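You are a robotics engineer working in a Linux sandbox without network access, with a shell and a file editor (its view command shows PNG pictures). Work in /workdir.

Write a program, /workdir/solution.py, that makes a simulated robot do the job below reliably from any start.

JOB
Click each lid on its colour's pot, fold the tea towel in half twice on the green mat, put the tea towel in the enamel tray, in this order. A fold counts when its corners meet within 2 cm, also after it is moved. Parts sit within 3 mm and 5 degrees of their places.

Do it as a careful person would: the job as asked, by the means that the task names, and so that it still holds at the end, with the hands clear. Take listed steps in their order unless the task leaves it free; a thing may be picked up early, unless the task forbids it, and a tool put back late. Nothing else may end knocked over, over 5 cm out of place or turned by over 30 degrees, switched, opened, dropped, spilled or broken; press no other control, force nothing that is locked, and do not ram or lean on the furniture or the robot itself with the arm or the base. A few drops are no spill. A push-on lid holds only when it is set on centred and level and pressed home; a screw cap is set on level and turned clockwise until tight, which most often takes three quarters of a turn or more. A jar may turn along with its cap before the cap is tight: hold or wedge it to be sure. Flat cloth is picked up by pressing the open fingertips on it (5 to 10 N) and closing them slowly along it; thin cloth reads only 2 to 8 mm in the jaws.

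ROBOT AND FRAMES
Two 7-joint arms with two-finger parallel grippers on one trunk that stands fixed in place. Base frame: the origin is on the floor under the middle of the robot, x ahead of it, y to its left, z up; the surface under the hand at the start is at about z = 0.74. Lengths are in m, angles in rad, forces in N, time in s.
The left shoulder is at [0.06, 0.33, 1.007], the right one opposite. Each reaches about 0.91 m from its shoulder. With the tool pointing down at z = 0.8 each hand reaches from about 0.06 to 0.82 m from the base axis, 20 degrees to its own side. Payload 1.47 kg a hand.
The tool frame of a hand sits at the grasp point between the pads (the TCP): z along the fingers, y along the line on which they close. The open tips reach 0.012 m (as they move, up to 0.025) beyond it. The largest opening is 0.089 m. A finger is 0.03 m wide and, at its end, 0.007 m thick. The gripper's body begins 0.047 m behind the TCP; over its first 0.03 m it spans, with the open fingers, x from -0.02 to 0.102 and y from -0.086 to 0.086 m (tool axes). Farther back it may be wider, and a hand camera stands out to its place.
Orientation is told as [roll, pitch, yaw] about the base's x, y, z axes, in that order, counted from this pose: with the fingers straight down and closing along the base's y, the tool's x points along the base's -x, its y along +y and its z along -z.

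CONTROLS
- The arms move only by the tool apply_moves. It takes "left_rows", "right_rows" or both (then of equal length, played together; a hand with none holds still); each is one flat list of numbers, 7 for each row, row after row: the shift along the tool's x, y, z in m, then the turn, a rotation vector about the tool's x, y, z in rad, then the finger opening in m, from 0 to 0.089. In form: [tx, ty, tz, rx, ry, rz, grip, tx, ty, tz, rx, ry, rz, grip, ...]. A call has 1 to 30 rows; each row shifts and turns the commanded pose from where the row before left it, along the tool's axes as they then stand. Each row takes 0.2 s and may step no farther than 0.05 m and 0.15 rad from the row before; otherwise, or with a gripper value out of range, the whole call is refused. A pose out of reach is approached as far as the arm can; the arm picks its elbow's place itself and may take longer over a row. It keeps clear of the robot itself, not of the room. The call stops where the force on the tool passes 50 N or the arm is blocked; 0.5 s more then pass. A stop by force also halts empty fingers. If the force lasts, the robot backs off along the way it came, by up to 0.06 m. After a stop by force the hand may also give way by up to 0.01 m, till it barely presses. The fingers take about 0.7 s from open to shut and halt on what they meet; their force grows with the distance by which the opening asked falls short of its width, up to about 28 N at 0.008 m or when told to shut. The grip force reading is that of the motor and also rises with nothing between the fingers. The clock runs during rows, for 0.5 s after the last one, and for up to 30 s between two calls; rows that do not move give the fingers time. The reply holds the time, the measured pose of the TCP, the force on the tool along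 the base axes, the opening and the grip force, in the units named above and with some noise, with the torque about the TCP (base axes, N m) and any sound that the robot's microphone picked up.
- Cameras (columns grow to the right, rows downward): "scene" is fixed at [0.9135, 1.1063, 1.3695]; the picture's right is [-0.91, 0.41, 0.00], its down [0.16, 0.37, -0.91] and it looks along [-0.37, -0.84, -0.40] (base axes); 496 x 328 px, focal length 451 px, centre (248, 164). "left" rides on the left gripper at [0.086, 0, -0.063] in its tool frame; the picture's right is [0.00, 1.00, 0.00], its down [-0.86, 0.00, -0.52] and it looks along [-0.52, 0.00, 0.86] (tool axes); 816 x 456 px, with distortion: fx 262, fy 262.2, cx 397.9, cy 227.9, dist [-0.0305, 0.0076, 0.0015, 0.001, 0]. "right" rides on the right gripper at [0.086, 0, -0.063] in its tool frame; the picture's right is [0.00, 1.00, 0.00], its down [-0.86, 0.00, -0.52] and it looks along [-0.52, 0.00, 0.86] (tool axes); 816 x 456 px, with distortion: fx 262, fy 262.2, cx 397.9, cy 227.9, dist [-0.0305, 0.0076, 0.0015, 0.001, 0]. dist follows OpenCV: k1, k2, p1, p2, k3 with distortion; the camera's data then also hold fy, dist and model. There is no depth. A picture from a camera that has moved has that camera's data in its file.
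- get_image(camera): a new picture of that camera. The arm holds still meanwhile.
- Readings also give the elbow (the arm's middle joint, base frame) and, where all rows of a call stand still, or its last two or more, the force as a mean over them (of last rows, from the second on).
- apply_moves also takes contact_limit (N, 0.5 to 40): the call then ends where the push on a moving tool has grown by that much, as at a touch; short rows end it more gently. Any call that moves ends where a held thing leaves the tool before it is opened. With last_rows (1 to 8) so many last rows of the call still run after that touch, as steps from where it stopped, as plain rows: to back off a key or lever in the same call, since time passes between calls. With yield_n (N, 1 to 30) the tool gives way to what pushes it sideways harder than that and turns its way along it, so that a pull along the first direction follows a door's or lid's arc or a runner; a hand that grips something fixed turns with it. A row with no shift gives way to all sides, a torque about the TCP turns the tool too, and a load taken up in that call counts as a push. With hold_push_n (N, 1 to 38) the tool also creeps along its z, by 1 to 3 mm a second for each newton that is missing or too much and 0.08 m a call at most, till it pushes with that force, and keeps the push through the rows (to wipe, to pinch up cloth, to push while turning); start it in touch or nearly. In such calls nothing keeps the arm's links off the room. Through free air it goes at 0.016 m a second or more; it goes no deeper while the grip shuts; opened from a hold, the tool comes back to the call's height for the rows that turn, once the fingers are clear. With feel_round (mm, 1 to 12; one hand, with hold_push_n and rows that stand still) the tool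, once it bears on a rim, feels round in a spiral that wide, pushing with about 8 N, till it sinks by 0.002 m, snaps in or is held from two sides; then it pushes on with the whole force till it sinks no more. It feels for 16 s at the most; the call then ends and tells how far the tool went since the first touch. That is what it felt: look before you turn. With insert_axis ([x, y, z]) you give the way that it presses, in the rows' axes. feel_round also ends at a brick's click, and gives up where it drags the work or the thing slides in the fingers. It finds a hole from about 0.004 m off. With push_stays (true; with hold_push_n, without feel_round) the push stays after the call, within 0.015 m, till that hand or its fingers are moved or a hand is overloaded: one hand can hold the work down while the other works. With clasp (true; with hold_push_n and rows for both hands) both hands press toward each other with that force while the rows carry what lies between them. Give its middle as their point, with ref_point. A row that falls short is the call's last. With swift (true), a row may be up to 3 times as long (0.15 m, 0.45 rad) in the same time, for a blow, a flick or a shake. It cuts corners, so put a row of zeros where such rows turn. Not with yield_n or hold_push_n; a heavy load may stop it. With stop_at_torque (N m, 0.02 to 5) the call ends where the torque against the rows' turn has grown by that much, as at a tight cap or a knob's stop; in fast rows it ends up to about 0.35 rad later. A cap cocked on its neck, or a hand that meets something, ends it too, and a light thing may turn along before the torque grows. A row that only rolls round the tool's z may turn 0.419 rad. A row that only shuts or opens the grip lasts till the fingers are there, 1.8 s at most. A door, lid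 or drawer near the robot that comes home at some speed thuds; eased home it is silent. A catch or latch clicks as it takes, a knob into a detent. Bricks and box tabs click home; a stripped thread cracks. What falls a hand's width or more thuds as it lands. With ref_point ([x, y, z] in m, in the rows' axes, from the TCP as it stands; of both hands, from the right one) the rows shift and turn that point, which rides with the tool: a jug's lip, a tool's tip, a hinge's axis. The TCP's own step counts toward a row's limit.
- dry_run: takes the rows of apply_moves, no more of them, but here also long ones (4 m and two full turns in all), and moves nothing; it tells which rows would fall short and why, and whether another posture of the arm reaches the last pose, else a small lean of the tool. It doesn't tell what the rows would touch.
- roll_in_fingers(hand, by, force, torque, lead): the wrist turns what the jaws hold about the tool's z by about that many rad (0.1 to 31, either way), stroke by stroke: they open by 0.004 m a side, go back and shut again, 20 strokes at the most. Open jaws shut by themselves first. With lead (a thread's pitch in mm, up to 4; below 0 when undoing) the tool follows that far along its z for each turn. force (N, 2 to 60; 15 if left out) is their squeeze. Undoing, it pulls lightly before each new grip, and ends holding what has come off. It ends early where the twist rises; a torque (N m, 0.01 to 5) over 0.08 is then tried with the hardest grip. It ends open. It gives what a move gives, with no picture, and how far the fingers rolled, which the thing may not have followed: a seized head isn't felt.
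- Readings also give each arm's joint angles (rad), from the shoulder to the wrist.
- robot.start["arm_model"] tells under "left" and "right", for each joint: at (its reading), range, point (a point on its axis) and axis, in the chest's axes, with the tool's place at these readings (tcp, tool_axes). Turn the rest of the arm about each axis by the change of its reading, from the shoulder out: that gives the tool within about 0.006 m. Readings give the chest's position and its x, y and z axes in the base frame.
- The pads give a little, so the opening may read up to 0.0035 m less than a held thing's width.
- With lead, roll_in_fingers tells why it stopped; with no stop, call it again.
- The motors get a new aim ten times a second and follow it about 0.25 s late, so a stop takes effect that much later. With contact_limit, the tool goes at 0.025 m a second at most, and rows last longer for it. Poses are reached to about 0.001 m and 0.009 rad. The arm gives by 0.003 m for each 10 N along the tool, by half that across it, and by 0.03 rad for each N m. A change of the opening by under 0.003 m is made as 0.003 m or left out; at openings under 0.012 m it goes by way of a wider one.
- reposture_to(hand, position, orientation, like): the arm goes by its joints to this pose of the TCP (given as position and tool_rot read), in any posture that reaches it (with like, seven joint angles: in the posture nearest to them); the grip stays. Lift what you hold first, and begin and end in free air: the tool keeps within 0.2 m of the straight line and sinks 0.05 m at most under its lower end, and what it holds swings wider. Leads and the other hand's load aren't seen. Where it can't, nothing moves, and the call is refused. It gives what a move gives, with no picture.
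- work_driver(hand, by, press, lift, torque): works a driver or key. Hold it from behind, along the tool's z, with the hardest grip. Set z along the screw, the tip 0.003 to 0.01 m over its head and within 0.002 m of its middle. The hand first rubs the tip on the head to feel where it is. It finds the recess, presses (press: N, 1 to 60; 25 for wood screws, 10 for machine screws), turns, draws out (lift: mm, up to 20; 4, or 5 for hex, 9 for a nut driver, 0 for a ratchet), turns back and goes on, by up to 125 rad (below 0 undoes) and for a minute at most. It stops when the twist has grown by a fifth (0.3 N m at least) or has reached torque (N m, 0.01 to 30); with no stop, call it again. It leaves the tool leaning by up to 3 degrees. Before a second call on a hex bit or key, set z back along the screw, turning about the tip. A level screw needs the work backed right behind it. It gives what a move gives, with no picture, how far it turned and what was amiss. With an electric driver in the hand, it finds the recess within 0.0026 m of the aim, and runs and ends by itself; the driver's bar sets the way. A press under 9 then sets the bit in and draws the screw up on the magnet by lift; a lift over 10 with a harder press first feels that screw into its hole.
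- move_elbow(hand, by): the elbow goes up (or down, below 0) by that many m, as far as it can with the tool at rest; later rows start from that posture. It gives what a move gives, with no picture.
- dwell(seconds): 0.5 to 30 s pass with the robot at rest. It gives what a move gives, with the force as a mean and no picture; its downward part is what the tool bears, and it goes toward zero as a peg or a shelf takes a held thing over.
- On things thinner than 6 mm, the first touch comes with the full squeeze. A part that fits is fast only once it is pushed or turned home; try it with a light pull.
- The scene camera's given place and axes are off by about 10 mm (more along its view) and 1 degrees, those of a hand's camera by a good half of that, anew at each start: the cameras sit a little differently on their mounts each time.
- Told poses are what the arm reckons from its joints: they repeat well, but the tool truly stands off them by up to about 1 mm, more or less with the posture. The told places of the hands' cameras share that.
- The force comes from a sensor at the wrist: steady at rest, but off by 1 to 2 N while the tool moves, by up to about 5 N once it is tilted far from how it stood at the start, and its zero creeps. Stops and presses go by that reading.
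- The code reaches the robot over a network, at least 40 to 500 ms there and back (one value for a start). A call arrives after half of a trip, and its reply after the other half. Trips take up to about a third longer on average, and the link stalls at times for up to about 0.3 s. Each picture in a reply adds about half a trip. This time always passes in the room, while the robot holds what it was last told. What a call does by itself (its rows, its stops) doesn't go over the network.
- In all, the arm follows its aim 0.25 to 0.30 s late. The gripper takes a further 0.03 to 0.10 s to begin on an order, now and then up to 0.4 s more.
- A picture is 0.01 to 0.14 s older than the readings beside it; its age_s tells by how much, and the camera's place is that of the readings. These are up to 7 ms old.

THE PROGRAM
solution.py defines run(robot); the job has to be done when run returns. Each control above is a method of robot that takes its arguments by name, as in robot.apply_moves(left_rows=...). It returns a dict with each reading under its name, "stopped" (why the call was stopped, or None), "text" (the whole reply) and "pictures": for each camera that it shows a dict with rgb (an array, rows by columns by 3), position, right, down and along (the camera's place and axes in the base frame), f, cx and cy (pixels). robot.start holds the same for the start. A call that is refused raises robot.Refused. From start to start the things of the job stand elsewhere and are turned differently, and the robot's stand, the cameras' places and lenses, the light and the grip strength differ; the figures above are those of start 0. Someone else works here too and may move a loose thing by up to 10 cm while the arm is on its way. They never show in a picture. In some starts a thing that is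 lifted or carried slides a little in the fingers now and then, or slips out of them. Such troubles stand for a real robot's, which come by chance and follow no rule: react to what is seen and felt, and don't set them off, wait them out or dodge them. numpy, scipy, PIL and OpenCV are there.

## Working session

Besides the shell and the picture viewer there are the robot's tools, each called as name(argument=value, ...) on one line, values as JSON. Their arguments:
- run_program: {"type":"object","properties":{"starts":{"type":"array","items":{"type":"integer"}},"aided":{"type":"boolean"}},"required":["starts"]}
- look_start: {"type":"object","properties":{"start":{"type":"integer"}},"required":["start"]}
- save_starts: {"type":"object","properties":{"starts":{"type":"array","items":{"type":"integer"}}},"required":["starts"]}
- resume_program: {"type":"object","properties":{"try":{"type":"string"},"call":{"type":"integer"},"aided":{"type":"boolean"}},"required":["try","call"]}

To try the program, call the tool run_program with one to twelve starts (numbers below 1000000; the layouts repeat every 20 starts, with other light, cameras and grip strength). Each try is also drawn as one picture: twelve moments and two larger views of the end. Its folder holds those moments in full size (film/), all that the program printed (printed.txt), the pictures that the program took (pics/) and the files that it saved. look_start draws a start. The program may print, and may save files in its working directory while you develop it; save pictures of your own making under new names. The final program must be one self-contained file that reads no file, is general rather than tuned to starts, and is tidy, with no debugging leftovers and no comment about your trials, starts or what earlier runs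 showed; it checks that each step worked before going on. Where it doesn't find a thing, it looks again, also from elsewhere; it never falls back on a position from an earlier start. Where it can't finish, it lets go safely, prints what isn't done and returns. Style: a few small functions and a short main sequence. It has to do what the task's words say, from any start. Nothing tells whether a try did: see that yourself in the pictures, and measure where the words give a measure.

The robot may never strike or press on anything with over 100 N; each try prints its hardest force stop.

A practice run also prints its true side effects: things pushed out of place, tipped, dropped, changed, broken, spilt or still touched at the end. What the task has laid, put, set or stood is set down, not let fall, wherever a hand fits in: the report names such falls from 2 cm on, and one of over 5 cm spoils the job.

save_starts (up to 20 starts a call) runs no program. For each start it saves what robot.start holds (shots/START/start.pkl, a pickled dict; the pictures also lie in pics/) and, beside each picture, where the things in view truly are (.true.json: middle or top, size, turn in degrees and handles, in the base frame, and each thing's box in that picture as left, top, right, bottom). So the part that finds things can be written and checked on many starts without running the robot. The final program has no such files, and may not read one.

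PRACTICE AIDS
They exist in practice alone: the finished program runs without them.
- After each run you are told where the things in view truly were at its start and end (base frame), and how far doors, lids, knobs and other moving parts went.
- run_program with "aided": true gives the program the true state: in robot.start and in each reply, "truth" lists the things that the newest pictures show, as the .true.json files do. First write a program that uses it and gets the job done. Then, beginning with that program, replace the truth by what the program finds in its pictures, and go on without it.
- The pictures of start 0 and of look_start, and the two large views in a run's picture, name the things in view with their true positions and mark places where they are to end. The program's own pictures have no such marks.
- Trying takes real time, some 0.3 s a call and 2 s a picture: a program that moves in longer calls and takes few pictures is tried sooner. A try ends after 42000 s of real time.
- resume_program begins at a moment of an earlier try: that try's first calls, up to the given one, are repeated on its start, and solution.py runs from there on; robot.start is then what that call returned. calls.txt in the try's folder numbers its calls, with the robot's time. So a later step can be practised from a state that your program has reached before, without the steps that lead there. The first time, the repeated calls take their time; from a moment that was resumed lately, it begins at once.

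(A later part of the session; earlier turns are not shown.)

```bash
cd /workdir && cat src/6_towel.py; cat dev/m_lids.py; cat dev/m_towel.py; cat dev/mk.sh; cat dev/wrap.py
```

```text
# ---------------------------------------------------------------- handling the towel

def near_line(rig):
    """The x on which the towel's near edge is laid."""
    return max(rig.mat[0] - MAT_HALF[0] + 0.02, 0.37)


def look_at_mat(rig):
    """Lifts both hands clear; gives the towel's outline and the view."""
    aims = {'left': at('left', rig.mat + [-0.1, 0.5], 1.02, PI),
            'right': camera_over([max(rig.mat[0] - 0.05, 0.46), rig.mat[1]], 0.5, -PI)}
    rig.go({hand: [rig.nudged(hand, z=max(0, 0.9 - rig.pose(hand)[2])), aims[hand]] for hand in HANDS},
           grip=OPEN, swift=True)
    view = rig.view('right')
    return towel_outline(view, rig.mat, MAT_HALF + 0.1, TABLE + 0.003, rig.mat), view


def squeeze(rig, hands, opening, force):
    """Presses the open fingertips on the cloth and closes them slowly."""
    gaps = [opening, *np.arange(opening, 0.0135, -0.005), 0, 0, 0, 0]
    rig.grip.update(dict.fromkeys(hands, 0))
    rows = [[0.0002 * (-1) ** k, 0, 0, 0, 0, 0, gap] for k, gap in enumerate(gaps)]
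    rig.play(dict.fromkeys(hands, rows), hold_push_n=force)


def widen(rig, outward, opening, force=6):
    """Presses the fingertips on the cloth and parts them: one stays, one strokes it {hand: outward}."""
    rows = {}
    for hand, way in outward.items():
        pose = rig.pose(hand)
        gaps = np.r_[[rig.grip[hand]] * 3, np.linspace(max(rig.grip[hand] + 0.005, 0.014), opening, 10), opening]
        path = np.c_[np.outer(gaps / 2, way), -0.0115 * (gaps / 0.085) ** 3] @ tool_axes(pose[3], pose[4:])
        path[1::2, 0] += 0.0002
        rows[hand] = np.c_[np.diff(path, axis=0), np.zeros((len(gaps) - 1, 3)), gaps[1:]]
    rig.grip.update(dict.fromkeys(outward, opening))
    rig.play(rows, hold_push_n=force)
    rig.go({hand: [rig.pose(hand) + [0, 0, 0.04, 0, 0, 0]] for hand in outward})


def come_down(rig, poses, opening):
    rig.go({hand: [at(hand, pose, pose[2] + 0.06, pose[3])] for hand, pose in poses.items()}, grip=opening, swift=True)
    rig.go({hand: [pose] for hand, pose in poses.items()}, step=0.03)


def pinch(rig, spots, opening=0.045, force=7):
    """Pinches up the cloth at {hand: (xy, yaw)}; tells whether every hand got some."""
    come_down(rig, {hand: touching(hand, xy, TABLE + 0.03, yaw) for hand, (xy, yaw) in spots.items()}, opening)
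    squeeze(rig, spots, opening, force)
    return rig.holds(*spots)


def smooth(rig, corners):
    """Pulls the creases out of corners {hand: (tip, inward, _)}, then strokes their tips flat."""
    outward = {hand: -inward for hand, (_, inward, _) in corners.items()}
    for inset, opening, tilt in ((0.028, 0.045, 0), (0.04, 0.014, 0.035)):
        poses = {}
        for hand, (tip, inward, _) in corners.items():
            yaw = yaw_closing_along(hand, heading(inward), tip)
            poses[hand] = touching(hand, tip + inset * inward, TABLE + 0.029, yaw, -0.035 * inward)
            poses[hand][4:] -= tilt * inward
        come_down(rig, poses, opening)
        widen(rig, outward, 0.085)


def pinch_tips(rig, found, turn):
    """Pinches {hand: tip}, a little deeper after a miss; the wrists keep room for a later turn."""
    for inset in (0.024, 0.033):
        pinch(rig, {hand: (pinch_point(tip, inset), yaw_closing_along(hand, heading(tip.inward), tip.place, turn))
                    for hand, tip in found.items() if not rig.holds(hand)})
        if rig.holds(*found):
            return True
    return False


def pinch_middle(rig, xy, yaw):
    """Pinches up both layers of the doubled towel; any other hold is spread out again."""
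    pinch(rig, {'right': (xy, yaw)}, 0.082, 10)
    rig.go({'right': [at('right', xy, TABLE + 0.07, yaw)]})
    if 0.0027 < rig.gap('right') < 0.0095:
        return True
    rig.go({'right': [touching('right', xy, TABLE + 0.031, yaw)]})
    widen(rig, {'right': np.zeros(2)}, 0.085)
    return False


def let_go(rig, hands, onward=(0, 0)):
    rig.fingers(hands, [0.015, 0.028])
    rig.go({hand: [rig.nudged(hand, *onward, 0.03)] for hand in hands}, step=0.015)


def put_down(rig):
    """Lowers whatever cloth is still held on to the mat and opens the hands."""
    for hand in HANDS:
        pose = rig.pose(hand)
        if rig.holds(hand) and pose[2] > TABLE + 0.06:
            spot = [near_line(rig) + 0.1, rig.mat[1] + 0.12 * SIDE[hand]]
            rig.go({hand: [at(hand, spot, pose[2], pose[3]), at(hand, spot, TABLE + 0.045, pose[3])]})
    shut = [hand for hand in HANDS if rig.grip[hand] == 0]
    if shut:
        let_go(rig, shut)


def drag_out(rig, tip):
    """Lifts the towel by one tip, so that it falls open, and trails it along the mat."""
    turn = (PI / 2 - heading(tip.inward) + PI / 2) % PI - PI / 2
    if pinch_tips(rig, {'right': tip}, turn):
        x, y, yaw = near_line(rig) + 0.1, rig.mat[1], rig.pose('right')[3]
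        lift = [rig.nudged('right', z=0.02), at('right', (tip.place + rig.mat) / 2, 1.05, yaw),
                at('right', (x + 0.04, y + 0.23), 1.31, yaw + turn)]
        path = ((x + 0.04, y + 0.23), 1.27), ((x, y - 0.24), 0.8), ((x, y - 0.27), 0.775)
        if rig.go({'right': lift}):
            rig.go({'right': [at('right', spot, z, yaw + turn) for spot, z in path]})
    put_down(rig)


def lay_out(rig, depth, slack, way):
    """Lifts what both hands hold, draws it taut and lays it on the mat, moving along x that way (1 or -1)."""
    left, right = rig.pose('left'), rig.pose('right')
    span, turn = norm(left[:2] - right[:2]) - 0.012, PI / 2 - heading(left - right)
    yaw = {'left': left[3] + turn, 'right': right[3] + turn}

    def poses(*path):
        return {hand: [at(hand, (x, rig.mat[1] + 0.02 + SIDE[hand] * span / 2), z, yaw[hand]) for x, z in path]
                for hand in HANDS}

    near, closer = near_line(rig), 0.006 * unit(left - right)[:2]
    ways = poses((near + 0.05, TABLE + depth + 0.09))
    for hand in HANDS:
        ways[hand][:0] = [rig.nudged(hand, *(-SIDE[hand] * closer), height) for height in (0.015, 0.08)]
    if not rig.go(ways) or not rig.holds(*HANDS):
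        return False
    rig.go({'right': [rig.nudged('right', y=-0.09)]}, step=0.005, contact_limit=2)
    span = rig.pose('left')[1] - rig.pose('right')[1] - slack
    if span > 0.43 and depth > SHORT / 2:
        depth -= 0.04
    farthest = 0.06 + np.sqrt(0.85 ** 2 - (rig.mat[1] - 0.11) ** 2)
    start, end = (near - 0.11, near + depth) if way > 0 else (min(near + depth + 0.135, farthest), near + 0.025)
    top = TABLE + depth + 0.035
    path = (start, top + 0.04), (start + 0.01 * way, top), (end - 0.04 * way, TABLE + 0.055), (end, TABLE + 0.034)
    if not rig.holds(*HANDS) or not rig.go(poses(*path)) or not rig.holds(*HANDS):
        return False
    if way > 0:
        let_go(rig, HANDS, (0.025, 0))
    else:
        widen(rig, {hand: across(towards(yaw[hand])) * np.sign(np.sin(yaw[hand])) for hand in HANDS}, 0.055)
    rig.free_edge = -way
    return True


def trail(rig, hand, path):
    """Moves what the hand holds through [(xy, height, yaw), ...]; tells whether it is still held."""
    return rig.go({hand: [at(hand, xy, TABLE + height, yaw) for xy, height, yaw in path]}) and rig.holds(hand)


def free_edge(rig, sheet):
    return sheet.near if rig.free_edge < 0 else sheet.far


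def lies_flat(rig, outline):
    sheet = as_sheet(outline)
    return (abs(sheet.length - LONG) < 0.015 and sheet.along[1] > 0.9 and sheet.widths.min() > SHORT - 0.035
            and fit_line(free_edge(rig, sheet))[2] < 0.005)


def smoothed(rig, outline):
    """Smooths the corners of the spread towel; gives its outline once they all lie square, else None."""
    due = sheet_corners(outline)
    for _ in range(3):
        for edge in (-1, 1):
            corners = {hand: due[hand, edge] for hand in HANDS if (hand, edge) in due}
            if corners:
                smooth(rig, corners)
        outline, _ = look_at_mat(rig)
        if not len(outline) or not lies_flat(rig, outline):
            return None
        due = {key: corner for key, corner in sheet_corners(outline).items() if corner[2] > 0.009}
        if not due:
            return outline
    return None


def spread(rig, tangled):
    """Spreads the towel on the mat and gives its outline; a tangled one is first shaken out."""
    pair, turn_over = None, False
    for _ in range(12):
        outline, view = look_at_mat(rig)
        if not len(outline):
            continue
        if lies_flat(rig, outline) and not turn_over:
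            outline, turn_over = smoothed(rig, outline), True
            if outline is not None:
                return outline
            continue
        found = tips(outline, view)
        pair = None if tangled or pair and area(outline) < 0.05 else best_pair(outline, found)
        if pair:
            neat = area(outline) > 0.095 and lies_beyond(outline, pair) and not turn_over
            if pinch_tips(rig, pair, PI / 2 - heading(pair['left'].place - pair['right'].place)):
                lay_out(rig, SHORT - 0.03, 0.01, -1 if neat else 1)
            put_down(rig)
        else:
            drag_out(rig, max(found, key=lambda tip: tip.clean + 2 * norm(tip.place - outline.mean(0))
                              - 20 * max(norm(from_shoulder('right', pinch_point(tip))) - 0.71, 0)))
        tangled = turn_over = False
    raise Unfinished('the towel could not be spread out')


def fold_first(rig, outline):
    """Lifts the towel by the ends of its long middle line and lays it down doubled."""
    sheet = as_sheet(outline)
    middle = free_edge(rig, sheet) + rig.free_edge * across(sheet.along) * SHORT / 2
    turn = PI / 2 - heading(sheet.along)
    spots = {}
    for hand, end in zip(HANDS, (middle[-3:], middle[:3])):
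        outward = SIDE[hand] * sheet.along
        xy = exit_point(outline, end.mean(0), outward) - 0.022 * outward
        spots[hand] = xy, yaw_closing_along(hand, heading(across(outward)), xy, turn)
    done = pinch(rig, spots) and lay_out(rig, SHORT / 2 - 0.01, 0.005, 1)
    put_down(rig)
    return done


def middle_line(outline):
    """Both ends (right, left) of the line that runs along the middle of a folded towel."""
    sheet = as_sheet(outline)
    middle, along, _ = fit_line((sheet.near + sheet.far) / 2)
    return exit_point(outline, middle, -along), exit_point(outline, middle, along)


def fold_second(rig, outline, tray):
    """Lifts the doubled towel by its middle and lays it down doubled again, heading for the tray."""
    right, left = middle_line(outline)
    middle, turn = (right + left) / 2, PI / 2 - heading(left - right)
    yaw = yaw_closing_along('right', heading(left - right), middle, turn)
    if not pinch_middle(rig, middle, yaw):
        return None
    end = np.array([min(tray[0] - 0.01, 0.72), np.clip(0.04, rig.mat[1] + 0.2, rig.mat[1] + 0.28)])
    landing = (0.39, 0.25), (0.37, 0.232), (0.24, 0.185), (0.03, 0.055), (0, 0.034)
    path = [(middle, 0.1, yaw), (middle, 0.26, yaw)] + [(end - [0, back], height, yaw + turn) for back, height in landing]
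    if not trail(rig, 'right', path):
        put_down(rig)
        return None
    let_go(rig, ['right'])
    return end


def carry(rig, fold, tray):
    """Takes the folded towel by its fold and draws it into the tray."""
    come_down(rig, {'left': touching('left', fold, TABLE + 0.033, PI)}, 0.05)
    rig.fingers(['left'], [0.04, 0.03, 0.02, 0.013, 0, 0])
    if not rig.holds('left') and not pinch(rig, {'left': (fold - [0, 0.003], PI)}, 0.055, 10):
        return False
    steps = (-0.16, 0.1), (0.04, 0.1), (0.085, 0.065), (0.11, 0.047)
    if not trail(rig, 'left', [(fold + [0, 0.01], 0.06, PI)] + [(tray + [0, y], height, PI) for y, height in steps]):
        return False
    let_go(rig, ['left'])
    return True


def run(robot):
    rig = Rig(robot); LIDLOG[0] = True
    survey(rig)
    click_lids(rig)
    pots, lids = look_for_set(rig, [])
    log('TRAY', find_tray(look_down(rig, rig.mat + [0.05, 0.49], 0.36)))
def survey(rig):
    V = [(h, View(rig.robot.start['pictures'][h], np.zeros(6))) for h in HANDS]
    rig.go({'left': [at('left', (0.4, 0.33), 1.1, PI, np.array([0.2, 0]))], 'right': [at('right', (0.45, -0.22), 1.15, -PI, np.array([0.35, 0]))]}, swift=True)
    V += [(h, rig.view(h)) for h in HANDS]
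    calibrate(rig, V)
    rack = rig.mat + [-0.18, 0.49]
    for l, r in ((at('left', rack + [0, -0.1], 0.95, PI / 2), camera_over(rig.mat + [-0.1, -0.05], 0.47, -PI / 2)),
                 (at('left', rack + [0, 0.08], 0.95, 1.5 * PI), camera_over(rig.mat + [-0.1, -0.1], 0.4, -1.5 * PI)),
                 (camera_over(rig.mat + [-0.03, 0.28], 0.45, PI), camera_over(rig.mat + [-0.05, -0.12], 0.45, -PI))):
        rig.go({'left': [l], 'right': [r]}, swift=True)
        V += [(h, rig.view(h)) for h in HANDS]
    calibrate(rig, V)
def run(robot):
    rig = Rig(robot)
    survey(rig)
    tangled = False
    for _ in range(1):
        outline = spread(rig, tangled); tangled = True; s = as_sheet(outline); log('FLAT', round(s.length, 4), s.widths.round(3).tolist())
        if not fold_first(rig, outline): continue
        outline, view = look_at_mat(rig); s = as_sheet(outline)
        log('STRIP', round(s.length, 4), s.widths.round(3).tolist())
        if s.widths.max() > 0.21 or abs(s.length - LONG) > 0.04: continue
        if not fold_second(rig, outline): continue
        outline, view = look_at_mat(rig); s = as_sheet(outline)
        log('PACKET', round(s.length, 4), s.widths.round(3).tolist())
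        if s.widths.max() > 0.22 or abs(s.length - LONG / 2) > 0.04: continue
        tray = rig.mat + [0.05, 0.49]
        carry(rig, outline, tray)
        rig.go({'left': [rig.nudged('left', z=0.1), camera_over(tray - [0.03, 0], 0.3, PI)]}, grip=OPEN, swift=True); rig.view('left')
        return
#!/bin/bash
# usage: mk.sh main.py "traced names"
cd /workdir; { cat src/[0-6]_*.py; cat $1; echo "TRACE = '$2'.split()"; cat dev/wrap.py; } > solution.py; python3 -m pyflakes solution.py 2>/dev/null; python3 -c "import ast;ast.parse(open('/workdir/solution.py').read())"


# ======== development wrapper
import pickle as _pickle, time as _time
_LOG = open('log.txt', 'w'); LIDLOG = [False]
def log(*a): print(*a, file=_LOG, flush=True)
def _short(v):
    if isinstance(v, np.ndarray): return str(v.round(4).tolist()) if v.size < 13 else '<%s>' % (v.shape,)
    if isinstance(v, (float, np.floating)): return '%.4f' % v
    if isinstance(v, dict): return '{' + ', '.join('%s: %s' % (k, _short(x)) for k, x in v.items()) + '}'
    if isinstance(v, (list, tuple)): return '(' + ', '.join(map(_short, v[:8])) + ')'
    if isinstance(v, (Rig, View)): return type(v).__name__
    return str(v)
def _towel(r):
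    T = [x for x in r.get('truth') or [] if x['name'] == 'tea towel']
    if not T: return ''
    C = np.array(T[0]['own_corners'])
    return 'D%s Z%s' % ([int(1e3 * norm(C[i] - C[j])) for i, j in ((0, 3), (1, 2), (0, 1), (2, 3), (0, 2), (1, 3))], [int(round(1e3 * (z - 0.74))) for z in C[:, 2]])
class _Proxy:
    def __init__(s, robot): s._r = robot; s.start = robot.start; s.Refused = robot.Refused; s.n = 0; s.k = 0; s.rig = None
    def __getattr__(s, name):
        f = getattr(s._r, name)
        def call(**kw):
            t = _time.time(); r = f(**kw); s.k += 1
            if name == 'get_image':
                s.n += 1; _pickle.dump(r, open('shot%03d_%s.pkl' % (s.n, kw['camera']), 'wb'))
                T = [x for x in r.get('truth') or [] if x['name'] == 'tea towel']; extra = ''
                if T:
                    C = np.array(T[0]['own_corners'])
                    extra = '%s open %.2f d %s' % (C.tolist(), T[0]['lies_open'], [int(1e3 * norm(C[i] - C[j])) for i, j in ((0, 3), (1, 2), (0, 1), (2, 3), (0, 2), (1, 3))])
                if LIDLOG[0]: extra = ' '.join('%s t%d' % (x['centre'], x['tilt']) for x in sorted(r.get('truth') or [], key=lambda x: x.get('centre', [0, 0])[1]) if x['name'] in ('pot lid', 'finger paint set'))
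                log('  #%d shot%03d_%s' % (s.k, s.n, kw['camera']), extra)
            else:
                hs = [h for h in HANDS if h + '_rows' in kw or kw.get('hand') == h]
                log('  #%d t=%.1f real %.0f' % (s.k, r['time_s'], _time.time() - t), *['%s %s %s F%s gap %.4f %s' % (h[0], r[h + '_position'], np.round(r[h + '_tool_rot'], 2).tolist(), r[h + '_wrist_force'], r[h + '_finger_gap'], r[h + '_gripper_force']) for h in hs],
                    {k: v for k, v in kw.items() if 'rows' not in k and k != 'swift'} or '', r['stopped'] or '', *[l for l in r['text'].split('\n') if 'heard' in l or 'short' in l or 'felt' in l or 'feel' in l], '' if LIDLOG[0] else _towel(r))
            return r
        return call
def _trace(name):
    f = globals()[name]
    def g(*a, **kw):
        log('>', name, ', '.join(_short(x) for x in a if not isinstance(x, (Rig, View))))
        r = f(*a, **kw)
        log('<', name, _short(r))
        if name == 'true_up': log('mount', a[0].mount['left'].round(4))
        if name == 'calibrate': log('cast', a[0].cast); log('mat', np.r_[a[0].mount['left'], a[0].mount['right'], a[0].mat].round(4))
        return r
    globals()[name] = g
for _n in TRACE: _trace(_n)
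_run = run
def run(robot):
    try: _run(_Proxy(robot))
    except Unfinished as e: log('UNFINISHED', e)
    except Exception:
        import traceback; log(traceback.format_exc()); raise
```

```bash
cd /workdir && ls runs | tr '\n' ' '; echo; cat dev/x_base.py; cat dev/xmk.sh
```

```text
002_start0 003_start1 003_start12 003_start14 003_start17 003_start18 003_start4 003_start6 003_start9 004_start0 004_start14 004_start16 004_start3 004_start4 004_start5 005_start0 005_start13 005_start14 005_start17 006_start0 006_start1 006_start14 006_start17 006_start3 006_start9 007_start0 007_start1 007_start14 007_start17 007_start3 007_start9 008_start0 009_start0 010_start0 011_start0 012_start0 013_start0 014_start0 015_start0 016_start0 016_start1 016_start14 016_start17 016_start7 016_start9 017_start0 017_start1 017_start14 017_start17 017_start7 017_start9 018_start17 019_start17 020_start17 021_start17 022_start17 023_start17 024_start17 025_start17 026_start17 027_start17 028_start17 029_start17 030_start17 031_start17 032_start17 033_start17 034_start17 035_start17 036_start17 037_start17 038_start17 039_start17 040_start17 041_start17 042_start17 043_start17 044_start17 045_start17 046_start17 047_start17 048_start17 049_start17 050_start17 051_start17 052_start17 053_start17 054_start17 055_start17 056_start17 057_start17 058_start17 059_start104 059_start109 059_start111 059_start112 059_start114 059_start117 
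import re as _re, os as _os
def boot(robot, rundir):
    L = open('/workdir/runs/%s/log.txt' % rundir).read(); x = np.array(_re.findall(r'\nmat \[([^\]]*)\]', L)[-1].split(), float)
    rig = Rig(robot); rig.mount = {'left': x[:6], 'right': x[6:12]}; rig.mat = x[12:14]
    m = _re.findall(r"\ncast .*?\[(.*?)\].*?\[(.*?)\]", L)
    rig.cast = dict(zip(HANDS, [np.array(c.split(','), float) for c in m[-1]])) if m else {'left': np.array([0.04, -0.02]), 'right': np.array([0.0, 0.0])}
    for h in HANDS: rig.grip[h] = 0 if rig.gap(h) < 0.013 else rig.gap(h)
    return rig
def corners(rig, tag, hand='right'):
    T = [x for x in rig.last.get('truth') or [] if x['name'] == 'tea towel']
    if T:
        C = np.array(T[0]['own_corners']); p = rig.pose(hand)
        log('C', tag, np.round(1e3 * (C - [p[0], p[1], 0.74])).astype(int).tolist(), 'max', int(1e3 * max(norm(a - b) for a in C for b in C)))
def variant(n):
    for k in range(n):
        try: _os.mkdir('/workdir/dev/lock/%d' % k); return k
        except FileExistsError: pass
    return n - 1
def wait(rig, hand, n=5):
    rig.play({hand: [[0] * 6 + [rig.grip[hand]]] * n})
def true_corners(rig):
    return np.array([x for x in rig.last['truth'] if x['name'] == 'tea towel'][0]['own_corners'])
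def narrow(rig, hand, start, end, force, bias=np.zeros(2), n=8):
    pose = rig.pose(hand)
    gaps = np.r_[[start] * 3, np.linspace(start, end, n + 1)[1:], end]
    path = np.c_[np.outer(gaps / 2, bias), -0.0115 * (gaps / 0.085) ** 3] @ tool_axes(pose[3], pose[4:])
    path[1::2, 0] += 0.0002
    rig.grip[hand] = end
    rig.play({hand: np.c_[np.diff(path, axis=0), np.zeros((len(gaps) - 1, 3)), gaps[1:]]}, hold_push_n=force)
def square_up(rig, hand, tip, inward, depth, ends, floor=TABLE, force=4):
    yaw = yaw_closing_along(hand, heading(across(inward)), tip)
    come_down(rig, {hand: touching(hand, tip + (depth - 0.015) * inward, floor + 0.018, yaw)}, 0.085)
    gap = 0.085
    for end in ends:
        narrow(rig, hand, gap, end, force, n=max(2, int((gap - end) / 0.005))); gap = end; corners(rig, 'narrowed %.3f' % end, hand)
    rig.go({hand: [rig.pose(hand) + [0, 0, 0.002, 0, 0, 0], rig.pose(hand) + [0, 0, 0.05, 0, 0, 0]]}, grip=gap + 0.008)
    corners(rig, 'squared', hand)
def slide(rig, hand, xy, yaw, shift, floor=TABLE, force=4, opening=0.06):
    come_down(rig, {hand: touching(hand, xy, floor + 0.03, yaw)}, opening)
    pose = rig.pose(hand); n = int(norm(shift) / 0.003) + 1
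    step = np.r_[shift / n, 0] @ tool_axes(pose[3], pose[4:])
    rig.play({hand: [[0.0002 * (-1) ** k, 0, 0, 0, 0, 0, opening] for k in range(4)] + [[*step, 0, 0, 0, opening]] * n}, hold_push_n=force)
    corners(rig, 'slid', hand)
    rig.go({hand: [rig.pose(hand) + [0, 0, 0.05, 0, 0, 0]]}); corners(rig, 'lifted', hand)
def fence(rig, hand, edge, inward, ends, floor=TABLE, force=5):
    """edge: point on the protruding end; the outer finger lands on it, the inner one stays."""
    yaw = yaw_closing_along(hand, heading(inward), edge)
    come_down(rig, {hand: touching(hand, edge + (0.0425 + 0.004) * inward, floor + 0.021, yaw)}, 0.085)
    gap = 0.085
    for end in ends:
        narrow(rig, hand, gap, end, force, bias=-inward, n=max(2, int((gap - end) / 0.005))); gap = end; corners(rig, 'fence %.3f' % end, hand)
    rig.go({hand: [rig.pose(hand) + [0, 0, 0.05, 0, 0, 0]]}, step=0.02)
    corners(rig, 'fenced', hand)
def park(rig, hand):
    rig.go({hand: [at(hand, (0.35, 0.47 * SIDE[hand]), 1.05, SIDE[hand] * PI)]}, swift=True)
def sweep(rig, hand, outward, gaps, force):
    """Pressed finger move; the finger on the outward side moves, the other stays."""
    pose, gaps = rig.pose(hand), np.asarray(gaps, float)
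    real = np.maximum(gaps, 0.005)
    path = np.c_[np.outer(real / 2, outward), -0.0115 * (real / 0.085) ** 3] @ tool_axes(pose[3], pose[4:])
    path[1::2, 0] += 0.0002
    rig.grip[hand] = gaps[-1]
    rig.play({hand: np.c_[np.diff(path, axis=0), np.zeros((len(gaps) - 1, 3)), gaps[1:]]}, hold_push_n=force)
def grab_end(rig, hand, edge, outward, floor, depth=0.06, force=7):
    opening = depth + 0.008
    yaw = yaw_closing_along(hand, heading(outward), edge)
    come_down(rig, {hand: touching(hand, edge + (opening / 2 - depth) * outward, floor + 0.029, yaw)}, opening)
    sweep(rig, hand, outward, [opening] * 4 + list(np.linspace(opening, 0.014, 11)[1:]) + [0] * 4, force)
    return yaw
def drop_end(rig, hand, outward, opening=0.075, force=6):
    sweep(rig, hand, outward, [0] * 4 + list(np.linspace(0.014, opening, 10)) + [opening], force)
    corners(rig, 'stroked', hand)
    rig.go({hand: [rig.pose(hand) + [0, 0, 0.04, 0, 0, 0]]})
def pair(centre, way, span, z, leans):
    """way: heading of the strip; left takes the near side"""
    side = across(towards(way)); out = {}
    for hand, lean in zip(HANDS, leans):
        s = SIDE[hand] * side
        out[hand] = at(hand, centre + s * (span / 2 - 0.015), z + 0.015 * np.sin(lean), way - PI / 2 - (PI if hand == 'right' else 0), -s * lean)
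    return out
def both(rig, *poses, **kw):
    return rig.go({h: [p[h] for p in poses] for h in HANDS}, **kw)
def close_pressed(rig, hands, start, end, force, settle=3):
    n = max(2, int(round((start - end) / 0.005)))
    gaps = np.r_[[start] * settle, np.linspace(start, end, n + 1)[1:], end]
    rig.grip.update(dict.fromkeys(hands, end))
    rig.play(dict.fromkeys(hands, [[0.0002 * (-1) ** k, 0, 0, 0, 0, 0, g] for k, g in enumerate(gaps)]), hold_push_n=force)
def lengths(rig, tag, d):
    C = true_corners(rig)[[0, 3, 2, 1]]; T = [x for x in rig.last['truth'] if x['name'] == 'tea towel'][0]
    log('L', tag, 'along', np.round(-1e3 * (C[:, :2] - C[0, :2]) @ d).tolist(), 'side', np.round(1e3 * (C[:, :2] - C[0, :2]) @ across(d)).tolist(), 'z', np.round(1e3 * (C[:, 2] - 0.74)).tolist(),
        'max', int(1e3 * max(norm(a - b) for a in C for b in C)), 'top', T['top_z'], 'c0', C[0, :2])
def jog(rig, hand, stop, d, travel, floor=TABLE, tilt=0.08, force=5, hold=0.015):
    opening = travel + hold
    pose = touching(hand, stop + d * opening / 2, floor + 0.032, yaw_closing_along(hand, heading(d), stop))
    pose[4:] += tilt * d; pose[:2] -= 0.024 * tilt * d
    come_down(rig, {hand: pose}, opening)
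    sweep(rig, hand, d, [opening] * 5 + list(np.linspace(opening, hold, int(travel / 0.004) + 2)[1:]) + [hold] * 2, force); lengths(rig, 'jogged', d); rig.view(hand)
    rig.go({hand: [rig.pose(hand) + [0, 0, 0.05, 0, 0, 0]]}); lengths(rig, 'lifted', d)
def push_end(rig, hand, start, d, travels, floor, force=4):
    yaw = yaw_closing_along(hand, heading(d), start)
    come_down(rig, {hand: touching(hand, start - 0.007 * d, floor + 0.028, yaw)}, 0.0)
    pose = rig.pose(hand); axes = tool_axes(pose[3], pose[4:])
    for k, travel in enumerate(travels):
        n = int(travel / 0.003) + 1; step = np.r_[d * travel / n, 0] @ axes
        rig.play({hand: [[0.0002 * (-1) ** j, 0, 0, 0, 0, 0, 0] for j in range(4 if k == 0 else 0)] + [[*step, 0, 0, 0, 0]] * n}, hold_push_n=force)
        lengths(rig, 'pushed', d); rig.view(hand)
    rig.go({hand: [rig.nudged(hand, *(-0.004 * d), 0.003), rig.nudged(hand, *(-0.004 * d), 0.05)]}); lengths(rig, 'off', d)
def tips_at(point, yaw, lean):
    return np.r_[point - 0.024 * tool_axes(yaw, lean)[:, 2], yaw, lean]
def hung(rig, tag, d, hand='left'):
    C = true_corners(rig)[[0, 3, 2, 1]]; p = rig.pose(hand)
    log('H', tag, 'below', np.round(1e3 * (p[2] - C[:, 2])).tolist(), 'ahead', np.round(1e3 * (C[:, :2] - p[:2]) @ d).tolist(), 'side', np.round(1e3 * (C[:, :2] - p[:2]) @ across(d)).tolist(), 'max', int(1e3 * max(norm(a - b) for a in C for b in C)))
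    return p[2] - C[:, 2]
#!/bin/bash
cd /workdir; cat dev/x_base.py $1 > /tmp/x_main.py; dev/mk.sh /tmp/x_main.py "$2"
```

```bash
cd /workdir && for r in 047 058 053; do d=$(ls -d runs/${r}_*|head -1); echo "== $d"; awk '/^def run\(robot\)/{c++} c==1{print} /^TRACE/{exit}' $d/solution.py | head -45 | cut -c1-220; done
```

```text
== runs/047_start17
def run(robot):
    rig = boot(robot, '017_start17'); v = variant(2)
    view = rig.view('right'); outline = towel_outline(view, rig.mat, MAT_HALF + 0.1, TABLE + 0.005, rig.mat)
    end, fold = middle_line(outline); d = unit(fold - end); log(v, end, fold, d); lengths(rig, 'start', d)
    park(rig, 'right'); tray = np.array([0.5, 0.27]); Y = np.array([0, 1.0]); Z = np.zeros(2); O = 0.085
    inset = (0.055, 0.075)[v]; p = end + inset * d
    yaw = heading(d) + (0, PI / 2)[v]; turn = PI / 2 - heading(d)
    come_down(rig, {'left': at('left', p, TABLE + 0.026, yaw, Z)}, O)
    close_pressed(rig, ['left'], O, 0.025, 10); lengths(rig, 'pinched', d); rig.view('left')
    rig.go({'left': [rig.pose('left') + [0, 0, 0.004, 0, 0, 0]]})
    rig.fingers(['left'], [0.016, 0.009]); lengths(rig, 'shut', d); rig.view('left')
    rig.go({'left': [at('left', p + b * d, TABLE + h, yaw, Z) for b, h in ((0.01, 0.07), (0.09, 0.17), (0.12, 0.25))]}, step=0.03); lengths(rig, 'hang', d); rig.view('left')
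    T = TABLE + 0.013; yaw += turn; G = tray + (inset - 0.105 + (0, 0.035)[v]) * Y
    rig.go({'left': [at('left', tray + 0.12 * Y, T + 0.24, yaw, Z), at('left', tray + 0.12 * Y, T + 0.19, yaw, Z)]}, step=0.04); lengths(rig, 'over', Y); rig.view('left')
    rig.go({'left': [at('left', tray + 0.09 * Y, T + 0.15, yaw, Z), at('left', G + 0.03 * Y, T + 0.06, yaw, Z), at('left', G, T + 0.035, yaw, Z)]}, step=0.02); lengths(rig, 'land', Y); rig.view('left')
    sweep(rig, 'left', (Z, -Y)[v], [0.009] * 4 + list(np.linspace(0.016, O, 12)) + [O], 7); lengths(rig, 'widened', Y); rig.view('left')
    rig.go({'left': [rig.pose('left') + [0, 0, 0.04, 0, 0, 0]]}); lengths(rig, 'released', Y)
    rig.go({'left': [rig.nudged('left', z=0.05), camera_over((0.47, 0.27), 0.27, PI)]}, grip=OPEN, swift=True); rig.view('left')
TRACE = ''.split()
== runs/058_start17
def run(robot):
    rig = boot(robot, '017_start17'); v = variant(2)
    tray = np.array([0.5, 0.27]); Y = np.array([0, 1.0]); Z = np.zeros(2); T = TABLE + 0.013
    view = rig.view('right'); outline = towel_outline(view, rig.mat, MAT_HALF + 0.1, TABLE + 0.006, rig.mat)
    end, d = np.array([0.4256, -0.213]), np.array([0.3953, 0.91855]); out = -across(d)
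    edge = exit_point(outline, end + 0.085 * d, out); log('edge', edge); lengths(rig, 'start', d)
    park(rig, 'right'); turn = PI / 2 - heading(out)
    O, depth = 0.076, 0.068
    yaw = yaw_closing_along('left', heading(out), edge, turn)
    come_down(rig, {'left': touching('left', edge + (O / 2 - depth) * out, TABLE + 0.032, yaw)}, O); rig.view('left')
    sweep(rig, 'left', out, [O] * 4 + list(np.linspace(O, 0.018, 12)[1:]) + [0.018], 7); lengths(rig, 'swept', d); rig.view('left')
    rig.go({'left': [rig.pose('left') + [0, 0, 0.003, 0, 0, 0]]})
    rig.fingers(['left'], [0.006]); lengths(rig, 'shut', d); rig.view('left')
    if not 0.0065 < rig.gap('left') < 0.0125: return
    p = rig.pose('left')[:2]; h0 = heading(out); R = 0.075; centre = p + R * across(out)
    arc = [(centre - R * across(towards(h0 + a)), yaw + a) for a in np.linspace(0, turn, 6)[1:]]
    rig.go({'left': [at('left', p + 0.01 * out, TABLE + 0.05, yaw)] + [at('left', xy, TABLE + 0.06, w) for xy, w in arc]}, step=0.025); lengths(rig, 'turned', -np.array([1.0, 0])); rig.view('left')
    X = np.array([-1.0, 0]); w = yaw + turn; x = tray[0] + 0.0175
    if rig.gap('left') < 0.006: return
    for k, (y, h) in enumerate(((-0.2, 0.085), (-0.1, 0.085), (0.0, 0.07), (0.045, 0.048))):
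        rig.go({'left': [at('left', (x, tray[1] + y), TABLE + h, w)]}, step=0.025); lengths(rig, 'way%d' % k, X)
    rig.view('left')
    rig.go({'left': [at('left', (x, tray[1] + 0.045), T + 0.032, w)]}, step=0.01)
    sweep(rig, 'left', Y, [0.006] * 3 + list(np.linspace(0.014, 0.07, 10)) + [0.07], 4); lengths(rig, 'stroked', X)
    rig.go({'left': [rig.pose('left') + [0, 0, 0.04, 0, 0, 0]]}); lengths(rig, 'off', X)
    rig.go({'left': [rig.nudged('left', z=0.05), camera_over((0.47, 0.27), 0.27, PI)]}, grip=OPEN, swift=True); rig.view('left')
TRACE = ''.split()
== runs/053_start17
def run(robot):
    rig = boot(robot, '017_start17'); v = variant(2)
    tray = np.array([0.5, 0.27]); Y = np.array([0, 1.0]); Z = np.zeros(2); T = TABLE + 0.013
    view = rig.view('right'); outline = towel_outline(view, rig.mat, MAT_HALF + 0.1, TABLE + 0.027, rig.mat)
    end, fold = middle_line(outline); d = unit(fold - end); log(v, end, fold, d); lengths(rig, 'start', d)
    park(rig, 'right'); yaw = heading(d) + PI / 2; lean = -0.42 * d; a = tool_axes(yaw, lean)[:, 2]
    K = np.r_[fold + 0.02 * across(d), TABLE + 0.029]
    rig.go({'left': [tips_at(K - 0.04 * a, yaw, lean)]}, grip=0.03, swift=True); rig.view('left')
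    rig.go({'left': [tips_at(K + 0.021 * a, yaw, lean)]}, step=0.015); lengths(rig, 'down', d); rig.view('left')
    rig.fingers(['left'], [0.022, 0.014, 0.006]); lengths(rig, 'shut', d); rig.view('left'); p = K[:2]
    rig.go({'left': [at('left', p - 0.02 * d, TABLE + 0.07, yaw, 0.7 * lean)] + [at('left', p - b * d, TABLE + h, yaw, Z) for b, h in ((0.12, 0.17), (0.17, 0.28))]}, step=0.04); hung(rig, 'hang', d); rig.view('left')
    Y0 = tray + [0.012, -0.1]
    rig.go({'left': [at('left', Y0 - 0.05 * Y, T + 0.27, PI, Z)]}, step=0.04); wait(rig, 'left', 2); L = hung(rig, 'over', Y)
    if L.max() > 0.26: return
    k = L[0] - 0.224
    def path(*steps, step):
        rig.go({'left': [at('left', Y0 + s * Y, T + h + k, PI, Z) for s, h in steps]}, step=step)
    path((-0.045, 0.232), (0.03, 0.209), step=0.02); hung(rig, 'trail', Y)
    path((0.012, 0.188), step=0.012); hung(rig, 'touch', Y); lengths(rig, 'touch', Y)
    path((0.04, 0.155), (0.1, 0.1), step=0.025); lengths(rig, 'mid', Y); rig.view('left')
    rig.go({'left': [at('left', Y0 + (s + L.min() - 0.19) * Y, T + h, PI, Z) for s, h in ((0.15, 0.055), (0.165, 0.042))]}, step=0.025); lengths(rig, 'land', Y); hung(rig, 'land', Y)
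    rig.fingers(['left'], [0.028]); lengths(rig, 'opened', Y)
    rig.go({'left': [rig.nudged('left', y=0.01, z=0.03)]}, step=0.015); lengths(rig, 'released', Y)
    rig.go({'left': [rig.nudged('left', z=0.05), camera_over((0.47, 0.27), 0.27, PI)]}, grip=OPEN, swift=True); rig.view('left')
TRACE = ''.split()
```

```bash
cd /workdir && for r in 044 045 047 053 054 055 056 057; do echo "== $r"; grep -E "^(L|H|C) " runs/${r}_start17/log.txt | cut -c1-150 | sed 's/np.float64//g'; done; ls runs/044_start17 runs/045_start17 runs/044_start17/pics
```

```text
== 044
C pinched [[-136, 199, 3], [-127, -177, 1], [-121, -183, 1], [-131, 197, 1]] max 382
C shut [[-138, 194, 2], [-123, -168, 2], [-115, -180, 1], [-129, 196, 2]] max 376
C lifted [[-137, 175, 2], [-123, -145, 2], [-114, -157, 1], [-128, 177, 2]] max 334
L hang along [0.0, 17.0, 22.0, 25.0] side [0.0, 2.0, -1.0, 5.0] z [36.0, 41.0, 56.0, 71.0] max 43 top 1.008 c0 [ 0.34  -0.211]
L touch along [0.0, 2.0, 3.0, -1.0] side [0.0, 1.0, -0.0, 4.0] z [1.0, 3.0, 2.0, 7.0] max 8 top 0.944 c0 [ 0.353 -0.185]
L land along [0.0, 4.0, 1.0, -9.0] side [0.0, 1.0, -4.0, -2.0] z [1.0, 3.0, 4.0, 5.0] max 12 top 0.785 c0 [ 0.352 -0.184]
L land2 along [0.0, 3.0, -4.0, -13.0] side [0.0, -1.0, -8.0, -7.0] z [1.0, 2.0, 4.0, 5.0] max 17 top 0.783 c0 [ 0.352 -0.181]
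L opened along [0.0, 3.0, -3.0, -13.0] side [0.0, -1.0, -9.0, -7.0] z [1.0, 2.0, 4.0, 5.0] max 17 top 0.779 c0 [ 0.352 -0.181]
L released along [0.0, 3.0, -4.0, -13.0] side [0.0, -1.0, -8.0, -7.0] z [1.0, 2.0, 4.0, 5.0] max 17 top 0.77 c0 [ 0.352 -0.181]
== 045
L start along [0.0, 3.0, -4.0, -13.0] side [0.0, -1.0, -8.0, -7.0] z [1.0, 2.0, 4.0, 5.0] max 17 top 0.77 c0 [ 0.352 -0.181]
L grabbed along [0.0, 3.0, -3.0, -13.0] side [0.0, -1.0, -9.0, -7.0] z [1.0, 2.0, 4.0, 5.0] max 17 top 0.781 c0 [ 0.352 -0.185]
L way0 along [0.0, 3.0, -5.0, -21.0] side [0.0, -1.0, -10.0, -16.0] z [1.0, 2.0, 4.0, 6.0] max 28 top 0.802 c0 [ 0.36  -0.179]
L way1 along [0.0, 1.0, -10.0, -26.0] side [0.0, -2.0, -8.0, -8.0] z [1.0, 2.0, 4.0, 6.0] max 27 top 0.837 c0 [ 0.42  -0.057]
L way2 along [0.0, -10.0, -22.0, -38.0] side [0.0, 2.0, -4.0, -3.0] z [1.0, 3.0, 4.0, 6.0] max 38 top 0.837 c0 [0.43  0.002]
L way3 along [0.0, -14.0, -29.0, -47.0] side [0.0, 0.0, -5.0, -3.0] z [24.0, 17.0, 17.0, 18.0] max 47 top 0.832 c0 [0.427 0.124]
L way4 along [0.0, -17.0, -32.0, -49.0] side [0.0, 0.0, -3.0, -1.0] z [14.0, 16.0, 17.0, 18.0] max 49 top 0.805 c0 [0.432 0.149]
C stroked [[-70, -214, 14], [-69, -164, 18], [-66, -181, 17], [-70, -196, 16]] max 50
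L dropped along [0.0, -17.0, -33.0, -50.0] side [0.0, 0.0, -4.0, -1.0] z [14.0, 16.0, 17.0, 18.0] max 50 top 0.784 c0 [0.432 0.148]
== 047
L start along [0.0, 3.0, -4.0, -13.0] side [0.0, -1.0, -8.0, -7.0] z [1.0, 2.0, 4.0, 5.0] max 17 top 0.77 c0 [ 0.352 -0.181]
L pinched along [0.0, 1.0, -4.0, -13.0] side [0.0, -0.0, -9.0, -14.0] z [1.0, 2.0, 5.0, 6.0] max 19 top 0.773 c0 [ 0.374 -0.193]
L shut along [0.0, -14.0, -11.0, -22.0] side [0.0, 1.0, -14.0, -21.0] z [1.0, 9.0, 8.0, 11.0] max 32 top 0.776 c0 [ 0.37  -0.187]
L hang along [0.0, -8.0, -4.0, -28.0] side [0.0, 1.0, 17.0, 25.0] z [156.0, 161.0, 182.0, 186.0] max 48 top 0.994 c0 [ 0.467 -0.107]
L over along [0.0, -7.0, -2.0, -26.0] side [0.0, 1.0, 17.0, 29.0] z [112.0, 117.0, 137.0, 143.0] max 49 top 0.95 c0 [0.498 0.338]
L land along [0.0, 0.0, 22.0, 5.0] side [0.0, 3.0, 0.0, -2.0] z [14.0, 16.0, 14.0, 19.0] max 22 top 0.796 c0 [0.448 0.206]
L widened along [0.0, 0.0, 23.0, 7.0] side [0.0, 4.0, -1.0, 1.0] z [14.0, 15.0, 14.0, 17.0] max 23 top 0.783 c0 [0.427 0.199]
L released along [0.0, 1.0, 28.0, 11.0] side [0.0, 5.0, -7.0, -4.0] z [14.0, 16.0, 14.0, 16.0] max 29 top 0.783 c0 [0.424 0.199]
== 053
L start along [0.0, 3.0, -4.0, -13.0] side [0.0, -1.0, -8.0, -7.0] z [1.0, 2.0, 4.0, 5.0] max 17 top 0.77 c0 [ 0.352 -0.181]
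L down along [0.0, 3.0, -4.0, -13.0] side [0.0, -1.0, -8.0, -7.0] z [1.0, 2.0, 4.0, 5.0] max 17 top 0.77 c0 [ 0.352 -0.181]
L shut along [0.0, 3.0, -9.0, -29.0] side [0.0, -1.0, -8.0, -5.0] z [1.0, 2.0, 4.0, 5.0] max 32 top 0.773 c0 [ 0.352 -0.181]
H hang below [228.0, 230.0, 216.0, 198.0] ahead [-21.0, -23.0, -21.0, -22.0] side [77.0, 76.0, 64.0, 57.0]
H over below [230.0, 234.0, 216.0, 198.0] ahead [30.0, 23.0, -3.0, -7.0] side [70.0, 68.0, 63.0, 56.0]
H trail below [214.0, 214.0, 209.0, 195.0] ahead [-27.0, -38.0, -25.0, -17.0] side [83.0, 79.0, 69.0, 63.0]
H touch below [193.0, 193.0, 190.0, 188.0] ahead [-12.0, -23.0, -11.0, 1.0] side [86.0, 81.0, 72.0, 60.0]
L touch along [0.0, 11.0, -2.0, -13.0] side [0.0, -5.0, -14.0, -26.0] z [14.0, 14.0, 17.0, 19.0] max 32 top 0.945 c0 [0.426 0.17 ]
L mid along [0.0, 11.0, -3.0, -12.0] side [0.0, -6.0, -13.0, -16.0] z [14.0, 14.0, 17.0, 19.0] max 25 top 0.856 c0 [0.425 0.164]
L land along [0.0, 10.0, -5.0, -19.0] side [0.0, -8.0, -14.0, -13.0] z [14.0, 14.0, 17.0, 19.0] max 29 top 0.792 c0 [0.43  0.159]
H land below [40.0, 40.0, 37.0, 35.0] ahead [-183.0, -193.0, -178.0, -164.0] side [81.0, 73.0, 67.0, 68.0]
L opened along [0.0, 10.0, -5.0, -19.0] side [0.0, -8.0, -14.0, -13.0] z [14.0, 14.0, 17.0, 19.0] max 29 top 0.788 c0 [0.43  0.159]
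L released along [0.0, 10.0, -5.0, -19.0] side [0.0, -8.0, -14.0, -13.0] z [14.0, 14.0, 17.0, 19.0] max 29 top 0.784 c0 [0.43  0.159]
== 054
L shut along [0.0, 3.0, -9.0, -22.0] side [0.0, -1.0, -8.0, -7.0] z [1.0, 2.0, 4.0, 6.0] max 25 top 0.771 c0 [ 0.352 -0.181]
H over below [274.0, 273.0, 271.0, 269.0] ahead [-311.0, -313.0, -306.0, -293.0] side [148.0, 148.0, 134.0, 132.0] max 25
== 055
L shut along [0.0, 3.0, -8.0, -21.0] side [0.0, -1.0, -8.0, -6.0] z [1.0, 2.0, 4.0, 6.0] max 24 top 0.77 c0 [ 0.352 -0.181]
H over below [275.0, 274.0, 272.0, 270.0] ahead [-310.0, -314.0, -308.0, -294.0] side [134.0, 134.0, 124.0, 120.0] max 24
== 056
== 057
L narrow along [0.0, 2.0, -8.0, -22.0] side [0.0, -1.0, -9.0, -7.0] z [1.0, 2.0, 4.0, 6.0] max 25 top 0.769 c0 [ 0.352 -0.18 ]
L shut along [0.0, 2.0, -9.0, -28.0] side [0.0, -1.0, -9.0, -7.0] z [1.0, 2.0, 4.0, 5.0] max 30 top 0.772 c0 [ 0.353 -0.177]
L squeezed along [0.0, 2.0, -10.0, -28.0] side [0.0, -2.0, -10.0, -7.0] z [1.0, 2.0, 4.0, 5.0] max 30 top 0.81 c0 [ 0.353 -0.177]
H over below [236.0, 251.0, 220.0, 199.0] ahead [21.0, -12.0, -1.0, -4.0] side [56.0, 46.0, 53.0, 51.0] max 52
H trail below [225.0, 235.0, 215.0, 195.0] ahead [62.0, 2.0, 31.0, 29.0] side [60.0, 50.0, 55.0, 53.0] max 61
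H touch below [178.0, 188.0, 188.0, 188.0] ahead [53.0, -30.0, -11.0, -37.0] side [56.0, 36.0, 56.0, 59.0] max 90
L mid along [0.0, 91.0, 72.0, 115.0] side [0.0, -26.0, -5.0, 1.0] z [14.0, 14.0, 14.0, 14.0] max 115 top 0.856 c0 [0.427 0.247]
H mid below [103.0, 103.0, 103.0, 103.0] ahead [-23.0, -114.0, -95.0, -138.0] side [63.0, 37.0, 58.0, 64.0] max 115
L land along [0.0, 105.0, 84.0, 102.0] side [0.0, -19.0, 1.0, 4.0] z [14.0, 14.0, 14.0, 21.0] max 106 top 0.794 c0 [0.433 0.278]
H land below [41.0, 41.0, 41.0, 34.0] ahead [-56.0, -161.0, -140.0, -158.0] side [56.0, 37.0, 57.0, 60.0] max 106
H over below [232.0, 249.0, 217.0, 198.0] ahead [13.0, -1.0, 1.0, -10.0] side [68.0, 49.0, 56.0, 52.0] max 51
H trail below [234.0, 234.0, 219.0, 198.0] ahead [20.0, -31.0, -0.0, -6.0] side [57.0, 50.0, 48.0, 49.0] max 51
H touch below [188.0, 188.0, 186.0, 188.0] ahead [64.0, -32.0, 2.0, -28.0] side [44.0, 38.0, 51.0, 55.0] max 96
L mid along [0.0, 107.0, 78.0, 119.0] side [0.0, -3.0, 17.0, 21.0] z [19.0, 14.0, 15.0, 14.0] max 120 top 0.856 c0 [0.45  0.248]
H mid below [98.0, 103.0, 102.0, 103.0] ahead [-11.0, -118.0, -89.0, -130.0] side [40.0, 37.0, 57.0, 61.0] max 120
H over below [232.0, 244.0, 219.0, 199.0] ahead [29.0, 1.0, -1.0, -7.0] side [54.0, 40.0, 49.0, 49.0] max 49
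H trail below [223.0, 223.0, 214.0, 195.0] ahead [52.0, -21.0, 12.0, 2.0] side [63.0, 52.0, 57.0, 61.0] max 73
H touch below [190.0, 190.0, 188.0, 190.0] ahead [54.0, -21.0, 5.0, -19.0] side [74.0, 45.0, 50.0, 58.0] max 80
L mid along [0.0, 76.0, 77.0, 120.0] side [0.0, -22.0, -9.0, -11.0] z [14.0, 14.0, 16.0, 14.0] max 120 top 0.855 c0 [0.42  0.248]
H mid below [102.0, 102.0, 100.0, 102.0] ahead [-22.0, -98.0, -99.0, -142.0] side [70.0, 48.0, 61.0, 59.0] max 120
H over below [230.0, 249.0, 217.0, 199.0] ahead [40.0, 15.0, 13.0, 2.0] side [56.0, 44.0, 50.0, 49.0] max 51
H trail below [232.0, 240.0, 218.0, 200.0] ahead [41.0, -18.0, 6.0, -3.0] side [44.0, 48.0, 46.0, 47.0] max 59
H touch below [190.0, 190.0, 188.0, 190.0] ahead [47.0, -17.0, 2.0, -21.0] side [49.0, 44.0, 48.0, 51.0] max 68
L mid along [0.0, 72.0, 58.0, 83.0] side [0.0, -10.0, 2.0, -5.0] z [14.0, 14.0, 14.0, 14.0] max 83 top 0.855 c0 [0.436 0.245]
H mid below [103.0, 103.0, 103.0, 103.0] ahead [-36.0, -108.0, -94.0, -119.0] side [53.0, 43.0, 55.0, 48.0] max 83
H over below [230.0, 250.0, 218.0, 197.0] ahead [39.0, 14.0, 12.0, 2.0] side [60.0, 44.0, 48.0, 47.0] max 54
H trail below [232.0, 235.0, 220.0, 197.0] ahead [35.0, -24.0, 2.0, -2.0] side [47.0, 49.0, 46.0, 44.0] max 59
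H touch below [187.0, 187.0, 185.0, 187.0] ahead [40.0, -29.0, -3.0, -26.0] side [58.0, 41.0, 50.0, 54.0] max 71
L mid along [0.0, 69.0, 48.0, 73.0] side [0.0, -18.0, -5.0, -6.0] z [14.0, 14.0, 14.0, 14.0] max 73 top 0.854 c0 [0.431 0.223]
H mid below [101.0, 101.0, 101.0, 101.0] ahead [-48.0, -117.0, -96.0, -121.0] side [59.0, 41.0, 54.0, 53.0] max 73
H over below [229.0, 250.0, 218.0, 196.0] ahead [30.0, 6.0, 5.0, -5.0] side [64.0, 46.0, 48.0, 48.0] max 54
H trail below [231.0, 242.0, 218.0, 196.0] ahead [26.0, -14.0, 4.0, -5.0] side [61.0, 51.0, 48.0, 48.0] max 48
H touch below [186.0, 186.0, 186.0, 186.0] ahead [37.0, 8.0, -1.0, -23.0] side [63.0, 45.0, 47.0, 52.0] max 61
L mid along [0.0, 34.0, 57.0, 80.0] side [0.0, -18.0, -4.0, -6.0] z [14.0, 14.0, 14.0, 14.0] max 80 top 0.853 c0 [0.429 0.227]
H mid below [100.0, 100.0, 100.0, 100.0] ahead [-45.0, -79.0, -102.0, -125.0] side [61.0, 43.0, 57.0, 55.0] max 80
H over below [229.0, 249.0, 217.0, 195.0] ahead [30.0, 2.0, 4.0, -5.0] side [62.0, 46.0, 48.0, 49.0] max 54
H trail below [230.0, 235.0, 217.0, 197.0] ahead [43.0, -18.0, 7.0, -0.0] side [49.0, 51.0, 44.0, 51.0] max 61
H touch below [186.0, 186.0, 186.0, 186.0] ahead [40.0, 14.0, 3.0, -21.0] side [66.0, 44.0, 49.0, 56.0] max 61
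L mid along [0.0, 45.0, 48.0, 75.0] side [0.0, -22.0, -10.0, -6.0] z [14.0, 14.0, 14.0, 14.0] max 75 top 0.852 c0 [0.424 0.224]
H mid below [99.0, 99.0, 99.0, 99.0] ahead [-40.0, -85.0, -88.0, -115.0] side [66.0, 44.0, 56.0, 60.0] max 75
L land along [0.0, 36.0, 37.0, 71.0] side [0.0, -25.0, -12.0, -5.0] z [14.0, 14.0, 14.0, 14.0] max 71 top 0.794 c0 [0.422 0.237]
H land below [41.0, 41.0, 41.0, 41.0] ahead [-87.0, -123.0, -124.0, -158.0] side [67.0, 42.0, 55.0, 62.0] max 71
L opened along [0.0, 36.0, 37.0, 71.0] side [0.0, -24.0, -12.0, -5.0] z [14.0, 14.0, 14.0, 14.0] max 71 top 0.788 c0 [0.422 0.237]
L released along [0.0, 36.0, 37.0, 71.0] side [0.0, -24.0, -12.0, -5.0] z [14.0, 14.0, 14.0, 14.0] max 71 top 0.788 c0 [0.422 0.237]
runs/044_start17:
calls.txt
film
film.png
log.txt
pics
printed.txt
shot001_left.pkl
shot002_left.pkl
shot003_left.pkl
shot004_left.pkl
shot005_left.pkl
shot006_left.pkl
shot007_right.pkl
solution.py

runs/044_start17/pics:
102_left.json
102_left.png
105_left.json
105_left.png
108_left.json
108_left.png
110_left.json
110_left.png
113_left.json
113_left.png
117_left.json
117_left.png
121_right.json
121_right.png

runs/045_start17:
calls.txt
film
film.png
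log.txt
pics
printed.txt
shot001_right.pkl
shot002_left.pkl
shot003_left.pkl
shot004_left.pkl
solution.py
```

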